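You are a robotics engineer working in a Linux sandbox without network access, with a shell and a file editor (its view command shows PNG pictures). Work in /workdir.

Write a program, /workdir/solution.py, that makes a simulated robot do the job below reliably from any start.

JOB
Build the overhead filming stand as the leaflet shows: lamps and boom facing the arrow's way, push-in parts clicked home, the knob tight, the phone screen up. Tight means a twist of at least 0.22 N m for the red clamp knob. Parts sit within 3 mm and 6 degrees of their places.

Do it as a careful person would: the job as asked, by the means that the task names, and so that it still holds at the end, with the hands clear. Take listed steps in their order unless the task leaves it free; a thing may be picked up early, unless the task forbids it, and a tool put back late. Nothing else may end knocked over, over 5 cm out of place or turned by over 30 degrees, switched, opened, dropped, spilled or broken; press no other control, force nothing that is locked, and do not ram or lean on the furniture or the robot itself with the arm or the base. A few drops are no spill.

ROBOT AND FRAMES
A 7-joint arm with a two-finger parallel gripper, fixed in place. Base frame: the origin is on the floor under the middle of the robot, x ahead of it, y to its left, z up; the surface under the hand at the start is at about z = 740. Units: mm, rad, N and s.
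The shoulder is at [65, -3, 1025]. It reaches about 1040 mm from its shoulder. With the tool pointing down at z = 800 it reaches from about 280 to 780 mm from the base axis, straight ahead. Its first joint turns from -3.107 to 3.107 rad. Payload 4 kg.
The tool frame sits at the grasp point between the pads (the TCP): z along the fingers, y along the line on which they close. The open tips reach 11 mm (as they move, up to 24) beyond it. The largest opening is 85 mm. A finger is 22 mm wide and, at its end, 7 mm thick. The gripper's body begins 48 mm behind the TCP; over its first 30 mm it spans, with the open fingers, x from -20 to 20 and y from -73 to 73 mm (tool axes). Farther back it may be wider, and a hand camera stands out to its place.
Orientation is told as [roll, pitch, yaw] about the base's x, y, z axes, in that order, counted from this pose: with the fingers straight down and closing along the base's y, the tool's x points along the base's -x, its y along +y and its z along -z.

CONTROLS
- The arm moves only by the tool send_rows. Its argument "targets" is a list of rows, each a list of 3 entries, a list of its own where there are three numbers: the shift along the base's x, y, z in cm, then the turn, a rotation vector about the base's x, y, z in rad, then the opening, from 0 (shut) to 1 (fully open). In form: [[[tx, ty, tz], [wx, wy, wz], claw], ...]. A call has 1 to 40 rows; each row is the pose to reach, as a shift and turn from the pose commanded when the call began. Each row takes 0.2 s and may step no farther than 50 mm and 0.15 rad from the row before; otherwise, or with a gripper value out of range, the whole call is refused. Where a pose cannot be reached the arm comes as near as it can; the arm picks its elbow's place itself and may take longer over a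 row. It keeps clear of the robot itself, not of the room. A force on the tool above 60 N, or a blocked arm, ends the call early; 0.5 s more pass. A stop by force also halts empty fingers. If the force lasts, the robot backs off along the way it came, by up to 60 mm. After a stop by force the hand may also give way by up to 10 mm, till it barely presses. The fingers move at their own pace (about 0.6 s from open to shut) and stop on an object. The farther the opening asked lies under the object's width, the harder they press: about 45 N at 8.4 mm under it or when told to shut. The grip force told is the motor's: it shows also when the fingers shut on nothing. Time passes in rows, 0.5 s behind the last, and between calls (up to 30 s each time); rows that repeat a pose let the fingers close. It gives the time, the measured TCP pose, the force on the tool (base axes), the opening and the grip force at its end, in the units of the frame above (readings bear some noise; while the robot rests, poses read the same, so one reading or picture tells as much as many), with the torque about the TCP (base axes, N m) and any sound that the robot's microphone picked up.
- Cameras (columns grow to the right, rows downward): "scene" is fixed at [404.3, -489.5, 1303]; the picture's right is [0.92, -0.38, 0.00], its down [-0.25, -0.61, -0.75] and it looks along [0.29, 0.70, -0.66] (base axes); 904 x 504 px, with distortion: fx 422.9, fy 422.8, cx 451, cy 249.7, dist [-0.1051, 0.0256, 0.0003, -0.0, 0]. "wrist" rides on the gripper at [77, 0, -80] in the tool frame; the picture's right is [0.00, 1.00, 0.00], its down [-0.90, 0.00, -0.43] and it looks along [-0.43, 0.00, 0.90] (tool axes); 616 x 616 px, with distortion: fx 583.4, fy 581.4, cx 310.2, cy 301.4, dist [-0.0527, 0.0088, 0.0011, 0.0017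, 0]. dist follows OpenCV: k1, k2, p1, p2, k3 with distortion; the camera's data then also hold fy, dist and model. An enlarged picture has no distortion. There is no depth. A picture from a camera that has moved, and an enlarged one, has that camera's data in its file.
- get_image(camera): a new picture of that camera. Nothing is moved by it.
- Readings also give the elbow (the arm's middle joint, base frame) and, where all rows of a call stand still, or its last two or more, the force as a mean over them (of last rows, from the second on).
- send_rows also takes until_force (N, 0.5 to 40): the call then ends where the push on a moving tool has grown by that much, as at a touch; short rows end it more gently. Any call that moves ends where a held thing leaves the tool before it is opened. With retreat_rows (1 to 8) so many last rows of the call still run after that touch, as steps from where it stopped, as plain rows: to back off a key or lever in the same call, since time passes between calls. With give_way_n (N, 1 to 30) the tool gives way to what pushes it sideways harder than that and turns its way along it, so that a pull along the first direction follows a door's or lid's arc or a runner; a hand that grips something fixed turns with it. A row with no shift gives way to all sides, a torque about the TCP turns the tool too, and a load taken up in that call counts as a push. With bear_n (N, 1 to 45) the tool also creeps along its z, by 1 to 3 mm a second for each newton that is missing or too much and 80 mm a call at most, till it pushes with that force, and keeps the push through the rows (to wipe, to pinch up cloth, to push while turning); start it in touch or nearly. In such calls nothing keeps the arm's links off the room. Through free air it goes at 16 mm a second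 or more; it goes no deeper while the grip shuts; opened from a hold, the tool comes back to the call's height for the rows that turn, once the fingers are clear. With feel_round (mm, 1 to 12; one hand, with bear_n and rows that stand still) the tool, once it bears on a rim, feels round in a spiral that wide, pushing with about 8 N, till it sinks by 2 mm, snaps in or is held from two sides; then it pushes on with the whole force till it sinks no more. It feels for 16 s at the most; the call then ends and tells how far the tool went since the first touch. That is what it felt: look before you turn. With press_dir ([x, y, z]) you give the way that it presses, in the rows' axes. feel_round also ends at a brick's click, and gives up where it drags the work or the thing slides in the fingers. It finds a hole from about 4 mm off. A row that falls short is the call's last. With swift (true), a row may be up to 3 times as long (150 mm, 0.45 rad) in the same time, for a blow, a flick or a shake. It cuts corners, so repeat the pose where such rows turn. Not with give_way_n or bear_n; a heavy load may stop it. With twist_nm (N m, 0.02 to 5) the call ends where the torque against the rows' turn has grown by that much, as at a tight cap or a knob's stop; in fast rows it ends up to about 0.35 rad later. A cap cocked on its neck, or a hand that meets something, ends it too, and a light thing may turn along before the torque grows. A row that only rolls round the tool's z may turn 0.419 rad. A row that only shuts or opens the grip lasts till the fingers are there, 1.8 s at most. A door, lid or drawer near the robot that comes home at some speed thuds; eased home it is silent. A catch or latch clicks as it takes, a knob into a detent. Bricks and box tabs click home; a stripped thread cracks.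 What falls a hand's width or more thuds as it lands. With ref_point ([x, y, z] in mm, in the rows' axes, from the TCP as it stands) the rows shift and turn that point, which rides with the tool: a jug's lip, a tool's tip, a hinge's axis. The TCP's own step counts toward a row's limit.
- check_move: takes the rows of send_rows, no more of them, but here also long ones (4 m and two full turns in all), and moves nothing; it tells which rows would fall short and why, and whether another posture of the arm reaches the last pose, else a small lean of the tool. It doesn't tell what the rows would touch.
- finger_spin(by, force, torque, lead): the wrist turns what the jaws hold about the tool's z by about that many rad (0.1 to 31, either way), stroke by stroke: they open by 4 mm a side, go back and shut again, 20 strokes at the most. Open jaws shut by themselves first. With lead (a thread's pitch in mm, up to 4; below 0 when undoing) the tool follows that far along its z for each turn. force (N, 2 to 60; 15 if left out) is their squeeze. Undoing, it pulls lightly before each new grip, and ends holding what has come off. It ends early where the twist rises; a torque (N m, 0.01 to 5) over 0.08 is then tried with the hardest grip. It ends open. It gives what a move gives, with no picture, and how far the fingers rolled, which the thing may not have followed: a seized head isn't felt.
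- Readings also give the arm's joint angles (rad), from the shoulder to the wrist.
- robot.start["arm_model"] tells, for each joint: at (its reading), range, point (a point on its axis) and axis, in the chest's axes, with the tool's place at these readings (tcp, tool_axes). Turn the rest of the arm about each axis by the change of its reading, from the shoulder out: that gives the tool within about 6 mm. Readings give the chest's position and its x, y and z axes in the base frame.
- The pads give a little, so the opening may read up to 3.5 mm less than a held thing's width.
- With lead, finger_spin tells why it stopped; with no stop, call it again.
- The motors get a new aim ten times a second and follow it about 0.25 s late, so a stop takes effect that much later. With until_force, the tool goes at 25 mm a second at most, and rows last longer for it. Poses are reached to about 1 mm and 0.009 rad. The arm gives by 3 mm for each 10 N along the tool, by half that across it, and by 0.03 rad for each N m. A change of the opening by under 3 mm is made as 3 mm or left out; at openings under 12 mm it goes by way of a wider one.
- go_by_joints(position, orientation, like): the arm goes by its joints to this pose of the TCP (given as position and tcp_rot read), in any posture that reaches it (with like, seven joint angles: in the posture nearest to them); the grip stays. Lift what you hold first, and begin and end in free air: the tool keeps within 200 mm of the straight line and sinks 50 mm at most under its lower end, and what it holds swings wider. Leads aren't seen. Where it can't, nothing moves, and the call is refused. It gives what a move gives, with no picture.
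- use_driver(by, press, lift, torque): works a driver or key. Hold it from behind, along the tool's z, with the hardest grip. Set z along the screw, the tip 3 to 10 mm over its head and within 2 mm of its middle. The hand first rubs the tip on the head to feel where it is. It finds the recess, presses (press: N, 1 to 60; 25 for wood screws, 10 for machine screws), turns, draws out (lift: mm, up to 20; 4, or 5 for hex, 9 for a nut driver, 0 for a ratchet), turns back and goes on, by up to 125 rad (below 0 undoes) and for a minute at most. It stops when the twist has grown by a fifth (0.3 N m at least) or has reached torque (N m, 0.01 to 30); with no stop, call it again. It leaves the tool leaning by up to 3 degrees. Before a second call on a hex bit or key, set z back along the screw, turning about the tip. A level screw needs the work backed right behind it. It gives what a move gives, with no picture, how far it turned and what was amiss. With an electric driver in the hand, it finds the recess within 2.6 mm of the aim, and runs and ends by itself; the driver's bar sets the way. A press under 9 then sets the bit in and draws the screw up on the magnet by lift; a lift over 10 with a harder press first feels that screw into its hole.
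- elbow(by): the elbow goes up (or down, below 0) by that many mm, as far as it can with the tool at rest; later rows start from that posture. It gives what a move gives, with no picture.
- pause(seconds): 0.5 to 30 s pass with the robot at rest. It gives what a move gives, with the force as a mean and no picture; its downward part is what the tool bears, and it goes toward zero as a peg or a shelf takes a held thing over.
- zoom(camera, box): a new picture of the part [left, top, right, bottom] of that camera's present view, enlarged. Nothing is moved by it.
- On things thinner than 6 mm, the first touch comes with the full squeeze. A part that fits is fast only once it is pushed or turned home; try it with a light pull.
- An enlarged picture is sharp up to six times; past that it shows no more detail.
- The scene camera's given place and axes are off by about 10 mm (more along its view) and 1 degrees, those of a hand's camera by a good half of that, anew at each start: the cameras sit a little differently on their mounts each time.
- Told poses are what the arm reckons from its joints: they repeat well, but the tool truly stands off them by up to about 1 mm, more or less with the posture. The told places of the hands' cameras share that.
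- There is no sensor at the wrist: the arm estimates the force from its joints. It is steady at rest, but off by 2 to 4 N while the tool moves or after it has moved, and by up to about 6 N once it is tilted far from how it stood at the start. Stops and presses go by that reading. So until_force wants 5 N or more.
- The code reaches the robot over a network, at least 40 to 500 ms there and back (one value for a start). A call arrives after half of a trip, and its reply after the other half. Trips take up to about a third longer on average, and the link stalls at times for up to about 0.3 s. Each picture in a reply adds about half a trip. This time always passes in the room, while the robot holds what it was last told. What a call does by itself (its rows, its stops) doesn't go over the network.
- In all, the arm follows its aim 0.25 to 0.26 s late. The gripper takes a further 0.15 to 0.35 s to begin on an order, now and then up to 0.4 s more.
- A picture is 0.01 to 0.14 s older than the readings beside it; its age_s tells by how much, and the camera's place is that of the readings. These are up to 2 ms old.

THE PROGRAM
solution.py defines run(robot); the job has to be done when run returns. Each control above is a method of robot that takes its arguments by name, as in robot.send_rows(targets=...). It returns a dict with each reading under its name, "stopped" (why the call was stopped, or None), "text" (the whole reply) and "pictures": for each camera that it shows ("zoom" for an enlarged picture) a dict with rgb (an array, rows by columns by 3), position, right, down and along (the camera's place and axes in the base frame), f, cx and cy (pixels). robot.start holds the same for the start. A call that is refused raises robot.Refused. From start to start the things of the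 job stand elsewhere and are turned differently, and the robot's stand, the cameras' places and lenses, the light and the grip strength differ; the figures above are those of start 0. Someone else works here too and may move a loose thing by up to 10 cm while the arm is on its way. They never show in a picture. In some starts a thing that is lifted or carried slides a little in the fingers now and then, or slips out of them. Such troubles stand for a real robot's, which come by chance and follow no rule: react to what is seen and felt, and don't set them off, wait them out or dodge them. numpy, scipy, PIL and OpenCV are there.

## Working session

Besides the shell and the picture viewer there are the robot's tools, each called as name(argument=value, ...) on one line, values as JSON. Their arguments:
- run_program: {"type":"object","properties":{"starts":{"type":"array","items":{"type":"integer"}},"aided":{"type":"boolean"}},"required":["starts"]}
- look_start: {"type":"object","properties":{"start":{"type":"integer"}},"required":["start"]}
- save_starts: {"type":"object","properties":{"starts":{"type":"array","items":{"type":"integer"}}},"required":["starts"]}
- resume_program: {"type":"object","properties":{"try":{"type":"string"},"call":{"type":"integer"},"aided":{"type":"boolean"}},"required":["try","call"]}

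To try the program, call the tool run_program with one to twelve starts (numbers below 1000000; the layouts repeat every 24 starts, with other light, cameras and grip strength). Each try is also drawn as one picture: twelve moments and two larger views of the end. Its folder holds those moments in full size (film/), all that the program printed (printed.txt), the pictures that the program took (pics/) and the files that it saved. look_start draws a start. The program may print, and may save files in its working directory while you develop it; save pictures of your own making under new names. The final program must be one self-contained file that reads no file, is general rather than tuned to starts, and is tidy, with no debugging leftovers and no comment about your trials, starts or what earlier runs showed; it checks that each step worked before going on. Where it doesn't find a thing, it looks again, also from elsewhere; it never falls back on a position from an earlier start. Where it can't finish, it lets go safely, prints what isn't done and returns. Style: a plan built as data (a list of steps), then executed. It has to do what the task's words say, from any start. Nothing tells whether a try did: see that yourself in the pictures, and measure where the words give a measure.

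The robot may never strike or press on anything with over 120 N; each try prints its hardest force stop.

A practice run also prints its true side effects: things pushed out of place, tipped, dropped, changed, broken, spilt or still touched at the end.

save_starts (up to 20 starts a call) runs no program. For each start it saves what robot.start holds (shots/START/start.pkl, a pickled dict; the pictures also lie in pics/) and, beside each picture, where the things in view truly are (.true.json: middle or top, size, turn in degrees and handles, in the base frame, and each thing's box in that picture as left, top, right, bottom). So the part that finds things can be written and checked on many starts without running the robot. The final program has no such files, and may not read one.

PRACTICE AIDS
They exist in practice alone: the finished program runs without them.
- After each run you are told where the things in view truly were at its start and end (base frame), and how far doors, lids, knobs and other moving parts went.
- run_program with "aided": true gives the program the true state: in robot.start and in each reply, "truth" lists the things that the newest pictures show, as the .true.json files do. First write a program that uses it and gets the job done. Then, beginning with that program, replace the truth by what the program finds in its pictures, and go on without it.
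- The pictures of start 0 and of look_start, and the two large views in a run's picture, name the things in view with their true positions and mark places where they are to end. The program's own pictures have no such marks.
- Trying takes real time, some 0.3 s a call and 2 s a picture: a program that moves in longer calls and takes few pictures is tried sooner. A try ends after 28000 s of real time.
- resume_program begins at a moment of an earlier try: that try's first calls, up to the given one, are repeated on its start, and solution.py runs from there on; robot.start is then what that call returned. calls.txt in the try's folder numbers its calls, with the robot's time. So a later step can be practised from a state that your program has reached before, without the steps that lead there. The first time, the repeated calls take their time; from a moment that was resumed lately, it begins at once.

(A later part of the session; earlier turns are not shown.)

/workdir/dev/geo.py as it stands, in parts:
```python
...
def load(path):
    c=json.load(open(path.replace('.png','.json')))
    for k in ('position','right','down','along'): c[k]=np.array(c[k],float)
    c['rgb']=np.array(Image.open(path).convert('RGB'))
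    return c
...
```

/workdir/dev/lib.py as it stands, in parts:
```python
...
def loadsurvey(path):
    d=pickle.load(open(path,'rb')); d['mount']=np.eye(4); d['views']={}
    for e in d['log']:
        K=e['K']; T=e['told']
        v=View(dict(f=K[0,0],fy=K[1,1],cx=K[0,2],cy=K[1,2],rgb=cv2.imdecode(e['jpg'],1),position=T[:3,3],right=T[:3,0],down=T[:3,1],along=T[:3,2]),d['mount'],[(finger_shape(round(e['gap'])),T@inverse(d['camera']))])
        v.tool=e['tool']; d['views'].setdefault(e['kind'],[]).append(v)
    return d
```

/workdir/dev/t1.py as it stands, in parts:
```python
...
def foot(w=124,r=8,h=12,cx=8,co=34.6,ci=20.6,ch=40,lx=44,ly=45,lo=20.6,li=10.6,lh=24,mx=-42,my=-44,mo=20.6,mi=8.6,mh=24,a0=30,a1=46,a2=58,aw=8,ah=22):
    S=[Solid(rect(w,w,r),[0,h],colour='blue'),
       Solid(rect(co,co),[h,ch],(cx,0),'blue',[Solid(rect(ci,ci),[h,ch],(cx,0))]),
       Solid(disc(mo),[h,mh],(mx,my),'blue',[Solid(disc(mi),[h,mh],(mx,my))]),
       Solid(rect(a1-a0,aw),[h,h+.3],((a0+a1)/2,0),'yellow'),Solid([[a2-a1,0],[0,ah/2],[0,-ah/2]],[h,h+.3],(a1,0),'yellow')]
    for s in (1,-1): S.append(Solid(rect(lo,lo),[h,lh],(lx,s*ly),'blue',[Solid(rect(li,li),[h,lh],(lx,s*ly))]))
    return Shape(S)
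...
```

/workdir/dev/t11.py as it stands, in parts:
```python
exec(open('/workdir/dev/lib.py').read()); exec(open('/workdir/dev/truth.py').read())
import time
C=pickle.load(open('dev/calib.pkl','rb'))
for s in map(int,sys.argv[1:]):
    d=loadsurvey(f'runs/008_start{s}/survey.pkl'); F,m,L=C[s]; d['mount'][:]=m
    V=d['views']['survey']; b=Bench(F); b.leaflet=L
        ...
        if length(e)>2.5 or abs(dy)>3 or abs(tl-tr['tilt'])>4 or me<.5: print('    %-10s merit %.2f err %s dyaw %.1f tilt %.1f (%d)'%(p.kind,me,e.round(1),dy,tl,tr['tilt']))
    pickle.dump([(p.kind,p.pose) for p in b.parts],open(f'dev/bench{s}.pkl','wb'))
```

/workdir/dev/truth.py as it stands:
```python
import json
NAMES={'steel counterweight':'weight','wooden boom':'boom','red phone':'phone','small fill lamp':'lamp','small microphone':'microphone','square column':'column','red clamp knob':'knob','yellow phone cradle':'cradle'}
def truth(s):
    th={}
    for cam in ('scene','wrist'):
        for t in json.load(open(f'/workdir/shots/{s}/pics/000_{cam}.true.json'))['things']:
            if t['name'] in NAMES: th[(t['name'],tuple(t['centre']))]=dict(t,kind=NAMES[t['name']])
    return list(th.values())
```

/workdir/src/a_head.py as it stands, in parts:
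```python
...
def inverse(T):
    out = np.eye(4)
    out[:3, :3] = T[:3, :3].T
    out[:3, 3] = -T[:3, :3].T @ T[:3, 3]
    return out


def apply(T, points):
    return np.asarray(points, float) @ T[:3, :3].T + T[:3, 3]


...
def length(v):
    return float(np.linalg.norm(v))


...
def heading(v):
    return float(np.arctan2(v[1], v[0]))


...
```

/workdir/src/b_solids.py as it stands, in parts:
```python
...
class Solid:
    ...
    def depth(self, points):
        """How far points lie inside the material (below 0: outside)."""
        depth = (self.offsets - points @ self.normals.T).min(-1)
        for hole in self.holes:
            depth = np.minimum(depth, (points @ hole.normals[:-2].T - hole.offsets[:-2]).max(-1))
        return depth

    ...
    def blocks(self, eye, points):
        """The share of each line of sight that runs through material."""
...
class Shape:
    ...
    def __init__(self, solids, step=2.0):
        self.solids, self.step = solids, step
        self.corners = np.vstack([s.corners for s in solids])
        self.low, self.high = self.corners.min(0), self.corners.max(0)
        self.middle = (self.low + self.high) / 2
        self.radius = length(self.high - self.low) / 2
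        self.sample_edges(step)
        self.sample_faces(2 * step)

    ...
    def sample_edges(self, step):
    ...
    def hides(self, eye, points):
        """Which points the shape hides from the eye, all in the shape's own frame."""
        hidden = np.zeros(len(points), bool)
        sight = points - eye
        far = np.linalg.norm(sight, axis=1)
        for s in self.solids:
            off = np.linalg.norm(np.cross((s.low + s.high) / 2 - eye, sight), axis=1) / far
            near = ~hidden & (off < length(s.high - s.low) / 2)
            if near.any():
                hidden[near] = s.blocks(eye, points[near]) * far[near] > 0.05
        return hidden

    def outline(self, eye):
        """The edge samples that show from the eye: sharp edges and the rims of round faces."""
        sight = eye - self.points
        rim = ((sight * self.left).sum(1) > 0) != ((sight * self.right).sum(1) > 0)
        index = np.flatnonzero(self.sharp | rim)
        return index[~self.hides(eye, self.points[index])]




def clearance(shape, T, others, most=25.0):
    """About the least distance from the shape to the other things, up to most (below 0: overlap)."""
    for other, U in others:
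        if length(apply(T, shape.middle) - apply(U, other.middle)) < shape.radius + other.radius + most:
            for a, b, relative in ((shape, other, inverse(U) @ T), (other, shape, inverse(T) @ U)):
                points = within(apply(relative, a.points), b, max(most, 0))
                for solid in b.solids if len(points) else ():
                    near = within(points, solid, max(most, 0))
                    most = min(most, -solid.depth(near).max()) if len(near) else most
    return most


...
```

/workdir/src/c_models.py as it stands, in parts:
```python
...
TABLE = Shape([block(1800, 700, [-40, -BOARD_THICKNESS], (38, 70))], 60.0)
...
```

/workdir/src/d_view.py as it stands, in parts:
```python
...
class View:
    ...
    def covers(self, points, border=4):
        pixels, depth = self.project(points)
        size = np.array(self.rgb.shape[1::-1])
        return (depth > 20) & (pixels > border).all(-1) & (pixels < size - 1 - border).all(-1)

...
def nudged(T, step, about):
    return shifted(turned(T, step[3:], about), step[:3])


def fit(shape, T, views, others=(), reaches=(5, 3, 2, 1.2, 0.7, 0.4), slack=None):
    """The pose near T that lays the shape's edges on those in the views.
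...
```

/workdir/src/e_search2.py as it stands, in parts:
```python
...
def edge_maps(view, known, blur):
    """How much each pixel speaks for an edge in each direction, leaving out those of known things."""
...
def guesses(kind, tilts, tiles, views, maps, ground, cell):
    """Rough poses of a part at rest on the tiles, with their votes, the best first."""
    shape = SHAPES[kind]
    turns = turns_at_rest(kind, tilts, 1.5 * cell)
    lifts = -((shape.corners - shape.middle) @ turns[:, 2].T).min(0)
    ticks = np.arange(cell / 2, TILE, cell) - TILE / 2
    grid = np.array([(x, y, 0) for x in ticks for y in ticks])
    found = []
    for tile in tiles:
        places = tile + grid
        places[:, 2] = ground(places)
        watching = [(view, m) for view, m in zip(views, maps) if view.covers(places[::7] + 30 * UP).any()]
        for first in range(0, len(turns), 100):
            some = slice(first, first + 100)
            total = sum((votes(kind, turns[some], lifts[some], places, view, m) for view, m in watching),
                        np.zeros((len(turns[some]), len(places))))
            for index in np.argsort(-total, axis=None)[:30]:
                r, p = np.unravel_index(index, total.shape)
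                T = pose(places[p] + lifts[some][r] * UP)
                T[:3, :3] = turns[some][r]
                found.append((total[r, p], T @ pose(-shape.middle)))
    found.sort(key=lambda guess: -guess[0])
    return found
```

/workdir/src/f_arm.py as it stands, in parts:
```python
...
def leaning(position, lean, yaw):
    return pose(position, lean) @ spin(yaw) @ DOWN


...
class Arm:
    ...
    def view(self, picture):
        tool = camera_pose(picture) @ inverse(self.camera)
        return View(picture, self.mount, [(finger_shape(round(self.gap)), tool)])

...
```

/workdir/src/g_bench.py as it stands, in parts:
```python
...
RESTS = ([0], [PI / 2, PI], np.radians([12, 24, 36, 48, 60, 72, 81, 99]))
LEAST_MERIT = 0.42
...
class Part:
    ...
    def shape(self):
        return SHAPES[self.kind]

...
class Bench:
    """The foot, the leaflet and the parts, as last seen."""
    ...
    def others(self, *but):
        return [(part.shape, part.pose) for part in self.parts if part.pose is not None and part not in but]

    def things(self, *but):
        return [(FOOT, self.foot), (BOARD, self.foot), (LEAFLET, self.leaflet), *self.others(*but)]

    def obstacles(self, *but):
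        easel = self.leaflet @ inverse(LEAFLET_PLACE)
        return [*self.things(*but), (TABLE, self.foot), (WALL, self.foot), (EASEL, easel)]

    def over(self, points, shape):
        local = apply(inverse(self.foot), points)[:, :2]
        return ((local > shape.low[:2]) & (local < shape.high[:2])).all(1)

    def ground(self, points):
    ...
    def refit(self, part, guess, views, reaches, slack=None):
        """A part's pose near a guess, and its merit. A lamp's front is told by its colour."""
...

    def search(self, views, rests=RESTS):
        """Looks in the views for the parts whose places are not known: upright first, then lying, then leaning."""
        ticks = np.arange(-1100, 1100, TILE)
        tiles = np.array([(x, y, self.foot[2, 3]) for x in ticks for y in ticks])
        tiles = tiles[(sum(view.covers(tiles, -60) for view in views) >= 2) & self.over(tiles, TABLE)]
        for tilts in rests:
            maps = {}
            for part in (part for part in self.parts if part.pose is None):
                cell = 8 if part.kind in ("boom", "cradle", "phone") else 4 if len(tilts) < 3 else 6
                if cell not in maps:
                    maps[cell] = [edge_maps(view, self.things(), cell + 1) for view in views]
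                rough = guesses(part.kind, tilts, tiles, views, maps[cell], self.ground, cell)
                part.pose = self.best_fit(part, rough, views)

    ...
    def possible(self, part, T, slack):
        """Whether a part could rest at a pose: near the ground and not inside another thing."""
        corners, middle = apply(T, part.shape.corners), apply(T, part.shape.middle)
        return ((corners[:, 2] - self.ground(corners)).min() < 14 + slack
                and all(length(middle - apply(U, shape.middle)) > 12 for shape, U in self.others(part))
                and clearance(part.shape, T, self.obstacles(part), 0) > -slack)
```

```bash
cd /workdir; rm -f .gitignore; cat > dev/t12.py <<'EOF'
exec(open('/workdir/dev/lib.py').read()); exec(open('/workdir/dev/truth.py').read())
C=pickle.load(open('dev/calib.pkl','rb'))
s=int(sys.argv[1]); kind=sys.argv[2]; rest=RESTS[int(sys.argv[3])]; cell=int(sys.argv[4])
d=loadsurvey(f'runs/008_start{s}/survey.pkl'); F,m,L=C[s]; d['mount'][:]=m
V=d['views']['survey']+(d['views']['wide'] if len(sys.argv)>5 else []); b=Bench(F); b.leaflet=L
if sys.argv[3]!='0':
    for p,(k,T) in zip(b.parts,pickle.load(open(f'dev/bench{s}.pkl','rb'))): p.pose=T if k!=kind else None
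part=[p for p in b.parts if p.kind==kind][0]
ticks = np.arange(-1100, 1100, TILE)
tiles = np.array([(x, y, F[2, 3]) for x in ticks for y in ticks])
tiles = tiles[(sum(view.covers(tiles, -60) for view in V) >= 2) & b.over(tiles, TABLE)]
maps=[edge_maps(v,b.things(),cell+1) for v in V]
G=guesses(kind,rest,tiles,V,maps,b.ground,cell)
tr=[x for x in truth(s) if x['kind']==kind][0]; print(tr)
n=0
for i,(sc,T) in enumerate(G):
    e=apply(T,part.shape.middle)-tr['centre']
    if i<10 or (length(e)<15 and n<8):
        n+=length(e)<15
        U,me=b.refit(part,T,V,(8,5,3,2,1.2,.8))
        print(i,round(sc,2),e.round(),'yaw',round(np.degrees(heading(T[:3,0]))),'tilt',round(np.degrees(np.arccos(T[2,2]))),b.possible(part,T,12),'->',round(me,2),(apply(U,part.shape.middle)-tr['centre']).round(),round(np.degrees(np.arccos(U[2,2]))),round(clearance(part.shape,U,b.obstacles(part),0),1))
EOF
export OMP_NUM_THREADS=1 OPENBLAS_NUM_THREADS=1; python3 dev/t12.py 2 column 2 6 w > /tmp/a.txt 2>&1 & (python3 dev/t12.py 3 boom 0 8; python3 dev/t12.py 3 knob 0 4) > /tmp/b.txt 2>&1; wait; cat /tmp/a.txt /tmp/b.txt
```

```text
{'name': 'square column', 'centre': [779.0, 55.0, 815.0], 'size': [34.0, 34.0, 168.0], 'yaw': -125.0, 'tilt': 36, 'foot_top_z': [733.0, 896.0], 'box': [98, 486, 148, 622], 'kind': 'column'}
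0 0.61 [170. 384. -48.] yaw 178 tilt 81 True -> 0.3 [217. 395. -90.] 89 -15.4
1 0.61 [170. 444. -48.] yaw 178 tilt 81 True -> 0.33 [218. 463. -91.] 89 -15.5
2 0.61 [170. 366. -48.] yaw 178 tilt 81 True -> 0.32 [218. 377. -91.] 89 -15.3
3 0.6 [170. 390. -48.] yaw 178 tilt 81 True -> 0.32 [217. 409. -91.] 89 -15.4
4 0.6 [170. 378. -48.] yaw 178 tilt 81 True -> 0.3 [218. 392. -91.] 89 -15.4
5 0.6 [170. 396. -48.] yaw 178 tilt 81 True -> 0.32 [217. 412. -90.] 89 -15.1
6 0.59 [170. 360. -48.] yaw 178 tilt 81 True -> 0.32 [217. 371. -90.] 89 -15.5
7 0.59 [170. 438. -48.] yaw 178 tilt 81 True -> 0.33 [218. 456. -91.] 89 -15.5
8 0.59 [170. 342. -48.] yaw 178 tilt 81 True -> 0.31 [217. 352. -90.] 89 -15.5
9 0.58 [170. 372. -48.] yaw 178 tilt 81 True -> 0.31 [218. 386. -91.] 89 -15.4
240 0.4 [-10.   0.   7.] yaw 56 tilt 24 True -> 0.57 [-4. -1.  2.] 32 -1.0
276 0.39 [-4.  0.  1.] yaw 60 tilt 36 True -> 0.57 [ 2. -2. -4.] 41 -1.5
374 0.38 [2. 0. 1.] yaw 60 tilt 36 True -> 0.57 [ 2. -2. -4.] 41 -1.5
473 0.36 [-10.   0.   1.] yaw 60 tilt 36 True -> 0.55 [-5. -1.  2.] 31 -1.0
506 0.36 [-4.  0.  1.] yaw 42 tilt 36 True -> 0.57 [ 2. -2. -4.] 41 -1.5
708 0.35 [ 8.  0. -9.] yaw 64 tilt 48 True -> 0.57 [ 2. -2. -4.] 41 -1.4
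1237 0.32 [2. 0. 1.] yaw 42 tilt 36 True -> 0.57 [ 2. -2. -4.] 41 -1.5
1419 0.31 [-10.   6.  -0.] yaw 32 tilt 36 True -> 0.16 [-13.   8.   7.] 30 0
{'name': 'wooden boom', 'centre': [740.0, -204.0, 776.0], 'size': [222.0, 32.0, 54.0], 'yaw': -90.0, 'tilt': 0, 'foot_top_z': [749.0, 803.0], 'kind': 'boom'}
0 0.98 [-4.  4.  1.] yaw -92 tilt 0 True -> 0.39 [-3. -0. -0.] 1 -2.7
1 0.93 [-4. -4.  1.] yaw -92 tilt 0 True -> 0.39 [-3. -0. -0.] 1 -2.8
2 0.88 [ 4. -4.  1.] yaw -92 tilt 0 True -> 0.48 [-1.  0.  3.] 19 -3.7
3 0.83 [4. 4. 1.] yaw -92 tilt 0 True -> 0.48 [-1.  0.  3.] 19 -3.7
4 0.82 [ 4. -4.  1.] yaw -85 tilt 0 True -> 0.38 [ 2. -0.  1.] 1 -0.8
5 0.81 [4. 4. 1.] yaw -85 tilt 0 True -> 0.36 [ 3. -0.  1.] 1 -1.4
6 0.74 [-4.  4.  1.] yaw -85 tilt 0 True -> 0.37 [-0.  1. -8.] 6 -11.6
7 0.7 [-4. -4.  1.] yaw -85 tilt 0 True -> 0.34 [-4. -0. -1.] 9 -4.5
8 0.68 [-4. -4.  1.] yaw 92 tilt 0 True -> 0.27 [-5. -1. -0.] 19 -4.5
9 0.68 [ 4. -4.  1.] yaw 92 tilt 0 True -> 0.59 [ 0. -0.  1.] 1 -1.1
{'name': 'red clamp knob', 'centre': [379.0, 142.0, 747.0], 'size': [42.0, 42.0, 14.0], 'yaw': -77.0, 'tilt': 0, 'foot_top_z': [740.0, 754.0], 'box': [65, -18, 149, 37], 'kind': 'knob'}
0 1.55 [ 211. -212.   10.] yaw 0 tilt 0 True -> 0.0 [ 208. -212.    9.] 7 -4.0
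1 1.54 [ 207. -212.   10.] yaw 0 tilt 0 True -> 0.0 [ 208. -212.    8.] 6 -4.1
2 1.5 [127.  -4.   1.] yaw 0 tilt 0 True -> 0.0 [131.  -5.   7.] 31 -2.1
3 1.42 [131.  -4.   1.] yaw 0 tilt 0 True -> 0.0 [131.  -5.   7.] 31 -2.1
4 1.09 [131.  -8.   1.] yaw 0 tilt 0 True -> 0.0 [131.  -5.   7.] 31 -2.0
5 1.04 [127.  -8.   1.] yaw 0 tilt 0 True -> 0.0 [131.  -5.   7.] 31 -2.1
6 0.99 [ 211. -216.   10.] yaw 0 tilt 0 True -> 0.0 [ 208. -212.    8.] 6 -4.1
7 0.83 [ 207. -208.   10.] yaw 0 tilt 0 True -> 0.0 [ 208. -212.    9.] 7 -4.1
8 0.81 [ 207. -216.   10.] yaw 0 tilt 0 True -> 0.0 [ 209. -212.    8.] 6 -4.2
9 0.76 [ 211. -208.   10.] yaw 0 tilt 0 True -> 0.0 [ 208. -212.    9.] 7 -4.0
1910 -0.17 [11. -4.  1.] yaw 0 tilt 0 True -> 0.59 [-1. -0.  1.] 5 -2.2
1958 -0.19 [11. -8.  1.] yaw 0 tilt 0 True -> 0.05 [14. -9. 13.] 34 0
2049 -0.22 [11.  0.  1.] yaw 0 tilt 0 True -> 0.6 [-0.  0.  1.] 3 -1.8
2054 -0.22 [11.  4.  1.] yaw 0 tilt 0 True -> 0.54 [-0.  0.  1.] 4 -2.2
```

```bash
cd /workdir; python3 - <<'EOF'
p='/workdir/src/b_solids.py'; s=open(p).read()
i=s.index('def clearance(')
s=s[:i]+'''def distances(points, shape, most):
    """About how far points, in a shape's frame, are from it, up to most (below 0: inside)."""
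    far = np.full(len(points), most)
    for box in (shape, *shape.solids):
        near = ((points > box.low - most) & (points < box.high + most)).all(1)
        if box is shape and not near.any():
            break
        if box is not shape and near.any():
            far[near] = np.minimum(far[near], -box.depth(points[near]))
    return far


def clearance(shape, T, others, most=25.0):
    """About the least distance from the shape to the other things, up to most (below 0: overlap)."""
    least = most
    for other, U in others:
        if length(apply(T, shape.middle) - apply(U, other.middle)) < shape.radius + other.radius + most:
            least = min(least, distances(apply(inverse(U) @ T, shape.points), other, most).min(),
                        distances(apply(inverse(T) @ U, other.points), shape, most).min())
    return least
'''
open(p,'w').write(s)
p='/workdir/src/g_bench.py'; s=open(p).read()
i=s.index('    def search(self')
s=s[:i]+'''    def settle(self, part, guess, views):
        """Like refit, but also tries the poses round about, as parallel edges can catch a fit."""
        found = self.refit(part, guess, views, (5, 3, 2, 1.2, 0.8))
        hops = np.diag([3, 3, 7, 0.2, 0.2, 0.2]) * np.r_[np.ones(3), np.full(3, min(1, 30 / part.shape.radius))]
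        for hop in (*hops, *-hops):
            T = nudged(found[0], hop, apply(found[0], part.shape.middle))
            found = max(found, self.refit(part, T, views, (3, 1.5, 0.8)), key=lambda fitted: fitted[1])
        return found

    def search(self, views, rests=RESTS):
        """Looks in the views for the parts whose places are not known: upright first, then lying, then leaning."""
        ticks = np.arange(-1100, 1100, TILE)
        tiles = np.array([(x, y, self.foot[2, 3]) for x in ticks for y in ticks])
        tiles = tiles[(sum(view.covers(tiles, -60) for view in views) >= 2) & self.over(tiles, TABLE, TILE / 2)]
        for tilts in rests:
            maps, cell = [], 4 if len(tilts) < 3 else 6
            for part in (part for part in self.parts if part.pose is None):
                maps = maps or [edge_maps(view, self.things(), cell + 1) for view in views]
                rough = guesses(part.kind, tilts, tiles, views, maps, self.ground, cell)
                part.pose = self.best_fit(part, rough, views, 6 + 2 * len(tilts))

    def best_fit(self, part, rough, views, tries):
        """The best of the first few distinct guesses once they are fitted, if it is good enough."""
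        shape, tried, fits = part.shape, [], []
        ends = np.array([[0, 0, 0], [0, 0, shape.high[2]], [shape.high[0] * (part.kind == "boom"), 0, 0]])
        for _, T in rough[:3000]:
            if len(fits) < tries and all(np.abs(apply(T, ends) - other).max() > 12 for other in tried) \\
                    and self.possible(part, T, 11):
                tried.append(apply(T, ends))
                T, worth = self.refit(part, T, views, (5, 3, 2, 1.2, 0.8))
                fits.append((T, worth * self.possible(part, T, 7)))
        T, worth = max(fits, key=lambda found: found[1], default=(None, 0))
        if worth < 0.7 * LEAST_MERIT:
            return None
        T, worth = self.settle(part, T, views)
        return T if worth > LEAST_MERIT and self.possible(part, T, 7) else None

    def possible(self, part, T, slack):
        """Whether a part could rest at a pose: borne under its middle, and not inside another thing."""
        points, middle = apply(T, part.shape.points), apply(T, part.shape.middle)
        if any(length(middle - apply(U, shape.middle)) < 12 for shape, U in self.others(part)):
            return False
        far = np.min([distances(apply(inverse(U), points), shape, slack) for shape, U in self.obstacles(part)], 0)
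        touching = np.float32(points[far < slack, :2])
        return (len(touching) > 2 and far.min() > -slack
                and cv2.pointPolygonTest(cv2.convexHull(touching), tuple(middle[:2]), True) > -12)
'''
s=s.replace('''    def over(self, points, shape):
        local = apply(inverse(self.foot), points)[:, :2]
        return ((local > shape.low[:2]) & (local < shape.high[:2])).all(1)
''','''    def over(self, points, shape, margin=0):
        local = apply(inverse(self.foot), points)[:, :2]
        return ((local > shape.low[:2] - margin) & (local < shape.high[:2] + margin)).all(1)
''')
open(p,'w').write(s)
EOF
sed -i 's/far = np.full(len(points), most)/far = np.full(len(points), float(most))/' src/b_solids.py
export OMP_NUM_THREADS=1 OPENBLAS_NUM_THREADS=1; python3 dev/t11.py 0 1 2 3 4 5 > /tmp/a.txt 2>&1 & python3 dev/t11.py 6 7 8 9 10 11 > /tmp/b.txt 2>&1; wait; cat /tmp/a.txt /tmp/b.txt
```

```text
Still running in the background as job /tmp/bash_jobs.1000/4d77391cad91 (pid 2370).
```

```bash
cat /tmp/a.txt /tmp/b.txt; ps aux | grep t11 | head
```

```text
agent     2395  0.0  0.0   4320  2664 ?        S    00:42   0:00 grep t11
```

```bash
kill -- -$(cat /tmp/bash_jobs.1000/4d77391cad91/pid); cd /workdir; export OMP_NUM_THREADS=1 OPENBLAS_NUM_THREADS=1; timeout 400 python3 -u -m cProfile -s tottime dev/t11.py 4 2>&1 | head -30
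```

```text
start 4 [50.5, (10.2, 0), (0.0, 0), (0.0, 0)]
    weight     merit 0.69 err [0.8 0.1 0.3] dyaw 0.0 tilt 7.0 (0)
         49899419 function calls (49882847 primitive calls) in 63.374 seconds

   Ordered by: internal time

   ncalls  tottime  percall  cumtime  percall filename:lineno(function)
     4032    9.290    0.002   16.788    0.004 e_search2.py:72(votes)
  1287173    7.714    0.000    7.714    0.000 {method 'reduce' of 'numpy.ufunc' objects}
   414335    4.883    0.000   16.023    0.000 numeric.py:1556(cross)
    42194    4.178    0.000    4.178    0.000 {remap}
  2487154    3.981    0.000    6.206    0.000 numeric.py:1420(normalize_axis_tuple)
    61950    3.584    0.000   30.343    0.000 b_solids.py:113(hides)
   911133    2.637    0.000    7.291    0.000 _linalg.py:2623(norm)
  1243005    2.625    0.000   10.017    0.000 numeric.py:1482(moveaxis)
    64528    1.979    0.000    4.065    0.000 b_solids.py:46(span)
    12287    1.829    0.000    6.310    0.001 d_view.py:72(find_edges)
   157984    1.372    0.000    1.372    0.000 _methods.py:98(_clip)
   219184    1.070    0.000    1.113    0.000 a_head.py:44(apply)
    66896    0.823    0.000    1.824    0.000 d_view.py:29(project)
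8642325/8641012    0.770    0.000    0.770    0.000 {built-in method builtins.len}
  4974308    0.757    0.000    1.128    0.000 numeric.py:1469(<genexpr>)
   132239    0.615    0.000    0.965    0.000 a_head.py:37(inverse)
     8064    0.563    0.000    0.563    0.000 {built-in method numpy._core._multiarray_umath.c_einsum}
  3770097    0.561    0.000    0.561    0.000 {built-in method numpy.lib.array_utils.normalize_axis_index}
  3409109    0.553    0.000    0.553    0.000 {built-in method builtins.isinstance}
    49148    0.535    0.000    1.534    0.000 d_view.py:86(<genexpr>)
    40097    0.493    0.000    0.653    0.000 _index_tricks_impl.py:344(__getitem__)
     7175    0.473    0.000   25.399    0.004 d_view.py:40(shows)
   834644    0.446    0.000    0.446    0.000 {method 'astype' of 'numpy.ndarray' objects}
```

```bash
cd /workdir; python3 - <<'EOF'
p='/workdir/src/b_solids.py'; s=open(p).read()
old=s[s.index('        hidden = np.zeros(len(points), bool)'):s.index('    def outline(')]
new='''        hidden = np.zeros(len(points), bool)
        far = np.linalg.norm(points - eye, axis=1)
        balls = self.balls[:, :3] - eye
        ahead = (balls @ (points - eye).T / far).clip(0, far)
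        passing = (balls ** 2).sum(1)[:, None] - 2 * ahead * (balls @ (points - eye).T / far) + ahead ** 2
        passing = passing < self.balls[:, 3:] ** 2
        for k in np.flatnonzero(passing.any(1)):
            near = passing[k] & ~hidden
            if near.any():
                hidden[near] = self.solids[k].blocks(eye, points[near]) * far[near] > 0.05
        return hidden

'''
s=s.replace(old,new)
s=s.replace('''        self.sample_edges(step)
''','''        self.balls = np.array([[*(s.low + s.high) / 2, length(s.high - s.low) / 2] for s in solids])
        self.sample_edges(step)
''')
open(p,'w').write(s)
p='/workdir/src/g_bench.py'; s=open(p).read()
old=s[s.index('        shape, tried, fits = part.shape'):s.index('        T, worth = max(fits')]
new='''        shape, fits = part.shape, []
        ends = np.array([[0, 0, 0], [0, 0, shape.high[2]], [shape.high[0] * (part.kind == "boom"), 0, 0]])
        marks = np.array([apply(T, ends).ravel() for T in rough])
        left = np.ones(len(rough), bool)
        for _ in range(20 * tries):
            if len(fits) == tries or not left.any():
                break
            first = left.argmax()
            possible = self.possible(part, rough[first], 11)
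            left &= np.abs(marks - marks[first]).max(1) > (12 if possible else 5)
            if possible:
                T, worth = self.refit(part, rough[first], views, (5, 3, 2, 1.2, 0.8))
                fits.append((T, worth * self.possible(part, T, 7)))
'''
s=s.replace(old,new)
s=s.replace("points, middle = apply(T, part.shape.points), apply(T, part.shape.middle)","points, middle = apply(T, part.shape.skin), apply(T, part.shape.middle)")
open(p,'w').write(s)
p='/workdir/src/e_search2.py'; s=open(p).read()
s=s.replace('''    found.sort(key=lambda guess: -guess[0])
    return found
''','''    return [T for _, T in sorted(found, key=lambda guess: -guess[0])]
''').replace("at rest on the tiles, with their votes, the best first","at rest on the tiles, the best first")
open(p,'w').write(s)
EOF
export OMP_NUM_THREADS=1 OPENBLAS_NUM_THREADS=1; timeout 550 python3 -u dev/t11.py 0 1 2 3 4 5 > /tmp/a.txt 2>&1 & timeout 550 python3 -u dev/t11.py 6 7 8 9 10 11 > /tmp/b.txt 2>&1; wait; cat /tmp/a.txt /tmp/b.txt
```

```text
start 0 [33.6, (4.8, 1), (26.4, 0), (0.0, 0)]
    boom       merit 0.78 err [-0.7 -0.8  2.5] dyaw 0.1 tilt 1.6 (0)
    weight     merit 0.66 err [-0.4 -1.   5.7] dyaw 0.0 tilt 6.5 (0)
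    lamp       merit 0.60 err [ 1.7 -0.7  1.8] dyaw 0.6 tilt 3.5 (0)
    lamp       merit 0.61 err [ 201.9 -132.8  -32.8] dyaw -13.1 tilt 88.6 (0)
    column     merit 0.55 err [-0.7 -0.3  2.5] dyaw 0.3 tilt 0.4 (0)
start 1 [35.4]
    lamp       merit 0.59 err [ 0.2 -0.9  1.7] dyaw 179.7 tilt 1.5 (0)
start 2 [35.2, (2.9, 1), (12.3, 1), (81.9, 1)]
    column MISSING
start 3 [34.3]
start 4 [30.5]
    weight     merit 0.69 err [0.8 0.1 0.3] dyaw 0.0 tilt 7.0 (0)
start 5 [32.7]
    cradle     merit 0.66 err [-1.8 -1.9  0.6] dyaw -0.3 tilt 4.7 (4)
    boom       merit 0.77 err [-1.9 -2.6  0.2] dyaw -0.4 tilt 1.2 (0)
    phone      merit 0.69 err [-2.2 -1.6 -0.5] dyaw -0.1 tilt 0.5 (0)
    lamp       merit 0.67 err [ 0.2 -2.4 -1.2] dyaw -0.3 tilt 0.6 (0)
    lamp       merit 0.56 err [ 1.1 -2.3 -0.6] dyaw -179.0 tilt 2.6 (0)
    column     merit 0.65 err [-1.7 -1.9 -0.2] dyaw 0.2 tilt 0.1 (0)
    microphone merit 0.59 err [-2.2 -1.9 -0.2] dyaw 0.0 tilt 0.2 (0)
start 6 [35.8]
start 7 [35.8]
    knob       merit 0.62 err [0.9 1.  1.6] dyaw 0.0 tilt 5.3 (0)
start 8 [34.4]
    phone      merit 0.60 err [ 0.2 -0.1 -6.1] dyaw 0.1 tilt 18.0 (0)
start 9 [33.7, (8.9, 2), (58.0, 0), (0.0, 0)]
    lamp       merit 0.69 err [-0.8 -0.5  0.1] dyaw -13.3 tilt 86.2 (87)
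    lamp       merit 0.57 err [-0.6 -0.7  0.7] dyaw -3.9 tilt 85.0 (87)
start 10 [36.8]
    boom       merit 0.76 err [-0.4  0.1  2.5] dyaw -0.9 tilt 1.5 (0)
    weight     merit 0.63 err [-0.2  0.1  0.2] dyaw 0.0 tilt 10.9 (15)
start 11 [30.8]
    knob       merit 0.63 err [ 0.7 -0.7  2.5] dyaw 0.0 tilt 1.4 (0)
    weight     merit 0.72 err [ 0.9 -1.1  1.1] dyaw 0.0 tilt 5.2 (0)
    lamp       merit 0.58 err [-0.  -1.3  1.8] dyaw 179.4 tilt 0.8 (0)
```

```bash
cd /workdir; python3 - <<'EOF'
p='dev/t12.py'; s=open(p).read()
s=s.replace("for i,(sc,T) in enumerate(G):","for i,T in enumerate(G):").replace("round(sc,2),","").replace("b.possible(part,T,12)","b.possible(part,T,11)").replace("b.over(tiles, TABLE)","b.over(tiles, TABLE,48)")
s=s.replace("if i<10 or","if (i%20==0 and i<300) or")
s=s.replace("round(clearance(part.shape,U,b.obstacles(part),0),1))","b.possible(part,U,7),round(clearance(part.shape,U,b.obstacles(part),1),1))")
open(p,'w').write(s)
EOF
export OMP_NUM_THREADS=1 OPENBLAS_NUM_THREADS=1; timeout 500 python3 dev/t12.py 2 column 2 6 w
```

```text
{'name': 'square column', 'centre': [779.0, 55.0, 815.0], 'size': [34.0, 34.0, 168.0], 'yaw': -125.0, 'tilt': 36, 'foot_top_z': [733.0, 896.0], 'box': [98, 486, 148, 622], 'kind': 'column'}
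0 [170. 384. -48.] yaw 178 tilt 81 False -> 0.3 [217. 395. -90.] 89 False -15.4
20 [164. 438. -48.] yaw 178 tilt 81 False -> 0.33 [218. 457. -91.] 88 False -15.4
40 [164. 372. -48.] yaw 178 tilt 81 False -> 0.31 [217. 387. -90.] 89 False -15.4
60 [164. 258. -42.] yaw 20 tilt 99 False -> 0.34 [217. 257. -90.] 88 False -15.2
80 [158. 258. -42.] yaw 20 tilt 99 False -> 0.34 [216. 256. -90.] 87 False -15.5
100 [164. 240. -42.] yaw 20 tilt 99 False -> 0.35 [218. 235. -92.] 90 False -16.1
120 [170. 336. -21.] yaw -175 tilt 60 False -> 0.06 [207. 368. -54.] 69 False -19.7
140 [ -16. -126.  -21.] yaw -174 tilt 60 False -> 0.14 [  -9. -131.  -31.] 63 False -6.5
160 [ -16. -120.  -21.] yaw -174 tilt 60 False -> 0.08 [ -20. -115.  -17.] 58 False -1.4
180 [158. 384. -42.] yaw 14 tilt 99 False -> 0.33 [218. 398. -91.] 91 False -16.3
200 [170. 396. -49.] yaw -13 tilt 81 False -> 0.33 [217. 410. -91.] 90 False -15.5
220 [158. 294. -42.] yaw 14 tilt 99 False -> 0.31 [217. 291. -90.] 91 False -16.2
240 [170. 390. -21.] yaw -175 tilt 60 False -> 0.05 [216. 416. -61.] 74 False -19.8
248 [-10.   0.   7.] yaw 56 tilt 24 False -> 0.57 [-4. -1.  2.] 32 False -1.0
260 [   2. -108.  -48.] yaw -176 tilt 81 True -> 0.03 [   5. -113.  -53.] 90 True -1.5
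280 [164. 426. -42.] yaw 14 tilt 99 False -> 0.33 [219. 441. -92.] 91 False -16.1
285 [-4.  0.  1.] yaw 60 tilt 36 True -> 0.57 [ 2. -2. -4.] 41 True -1.5
383 [2. 0. 1.] yaw 60 tilt 36 True -> 0.57 [ 2. -2. -4.] 41 True -1.5
484 [-10.   0.   1.] yaw 60 tilt 36 False -> 0.55 [-5. -1.  2.] 31 False -1.0
518 [-4.  0.  1.] yaw 42 tilt 36 True -> 0.57 [ 2. -2. -4.] 41 True -1.5
739 [ 8.  0. -9.] yaw 64 tilt 48 True -> 0.57 [ 2. -2. -4.] 41 True -1.4
1307 [2. 0. 1.] yaw 42 tilt 36 True -> 0.57 [ 2. -2. -4.] 41 True -1.5
1509 [-10.   6.  -0.] yaw 32 tilt 36 False -> 0.16 [-13.   8.   7.] 30 False 0.4
```

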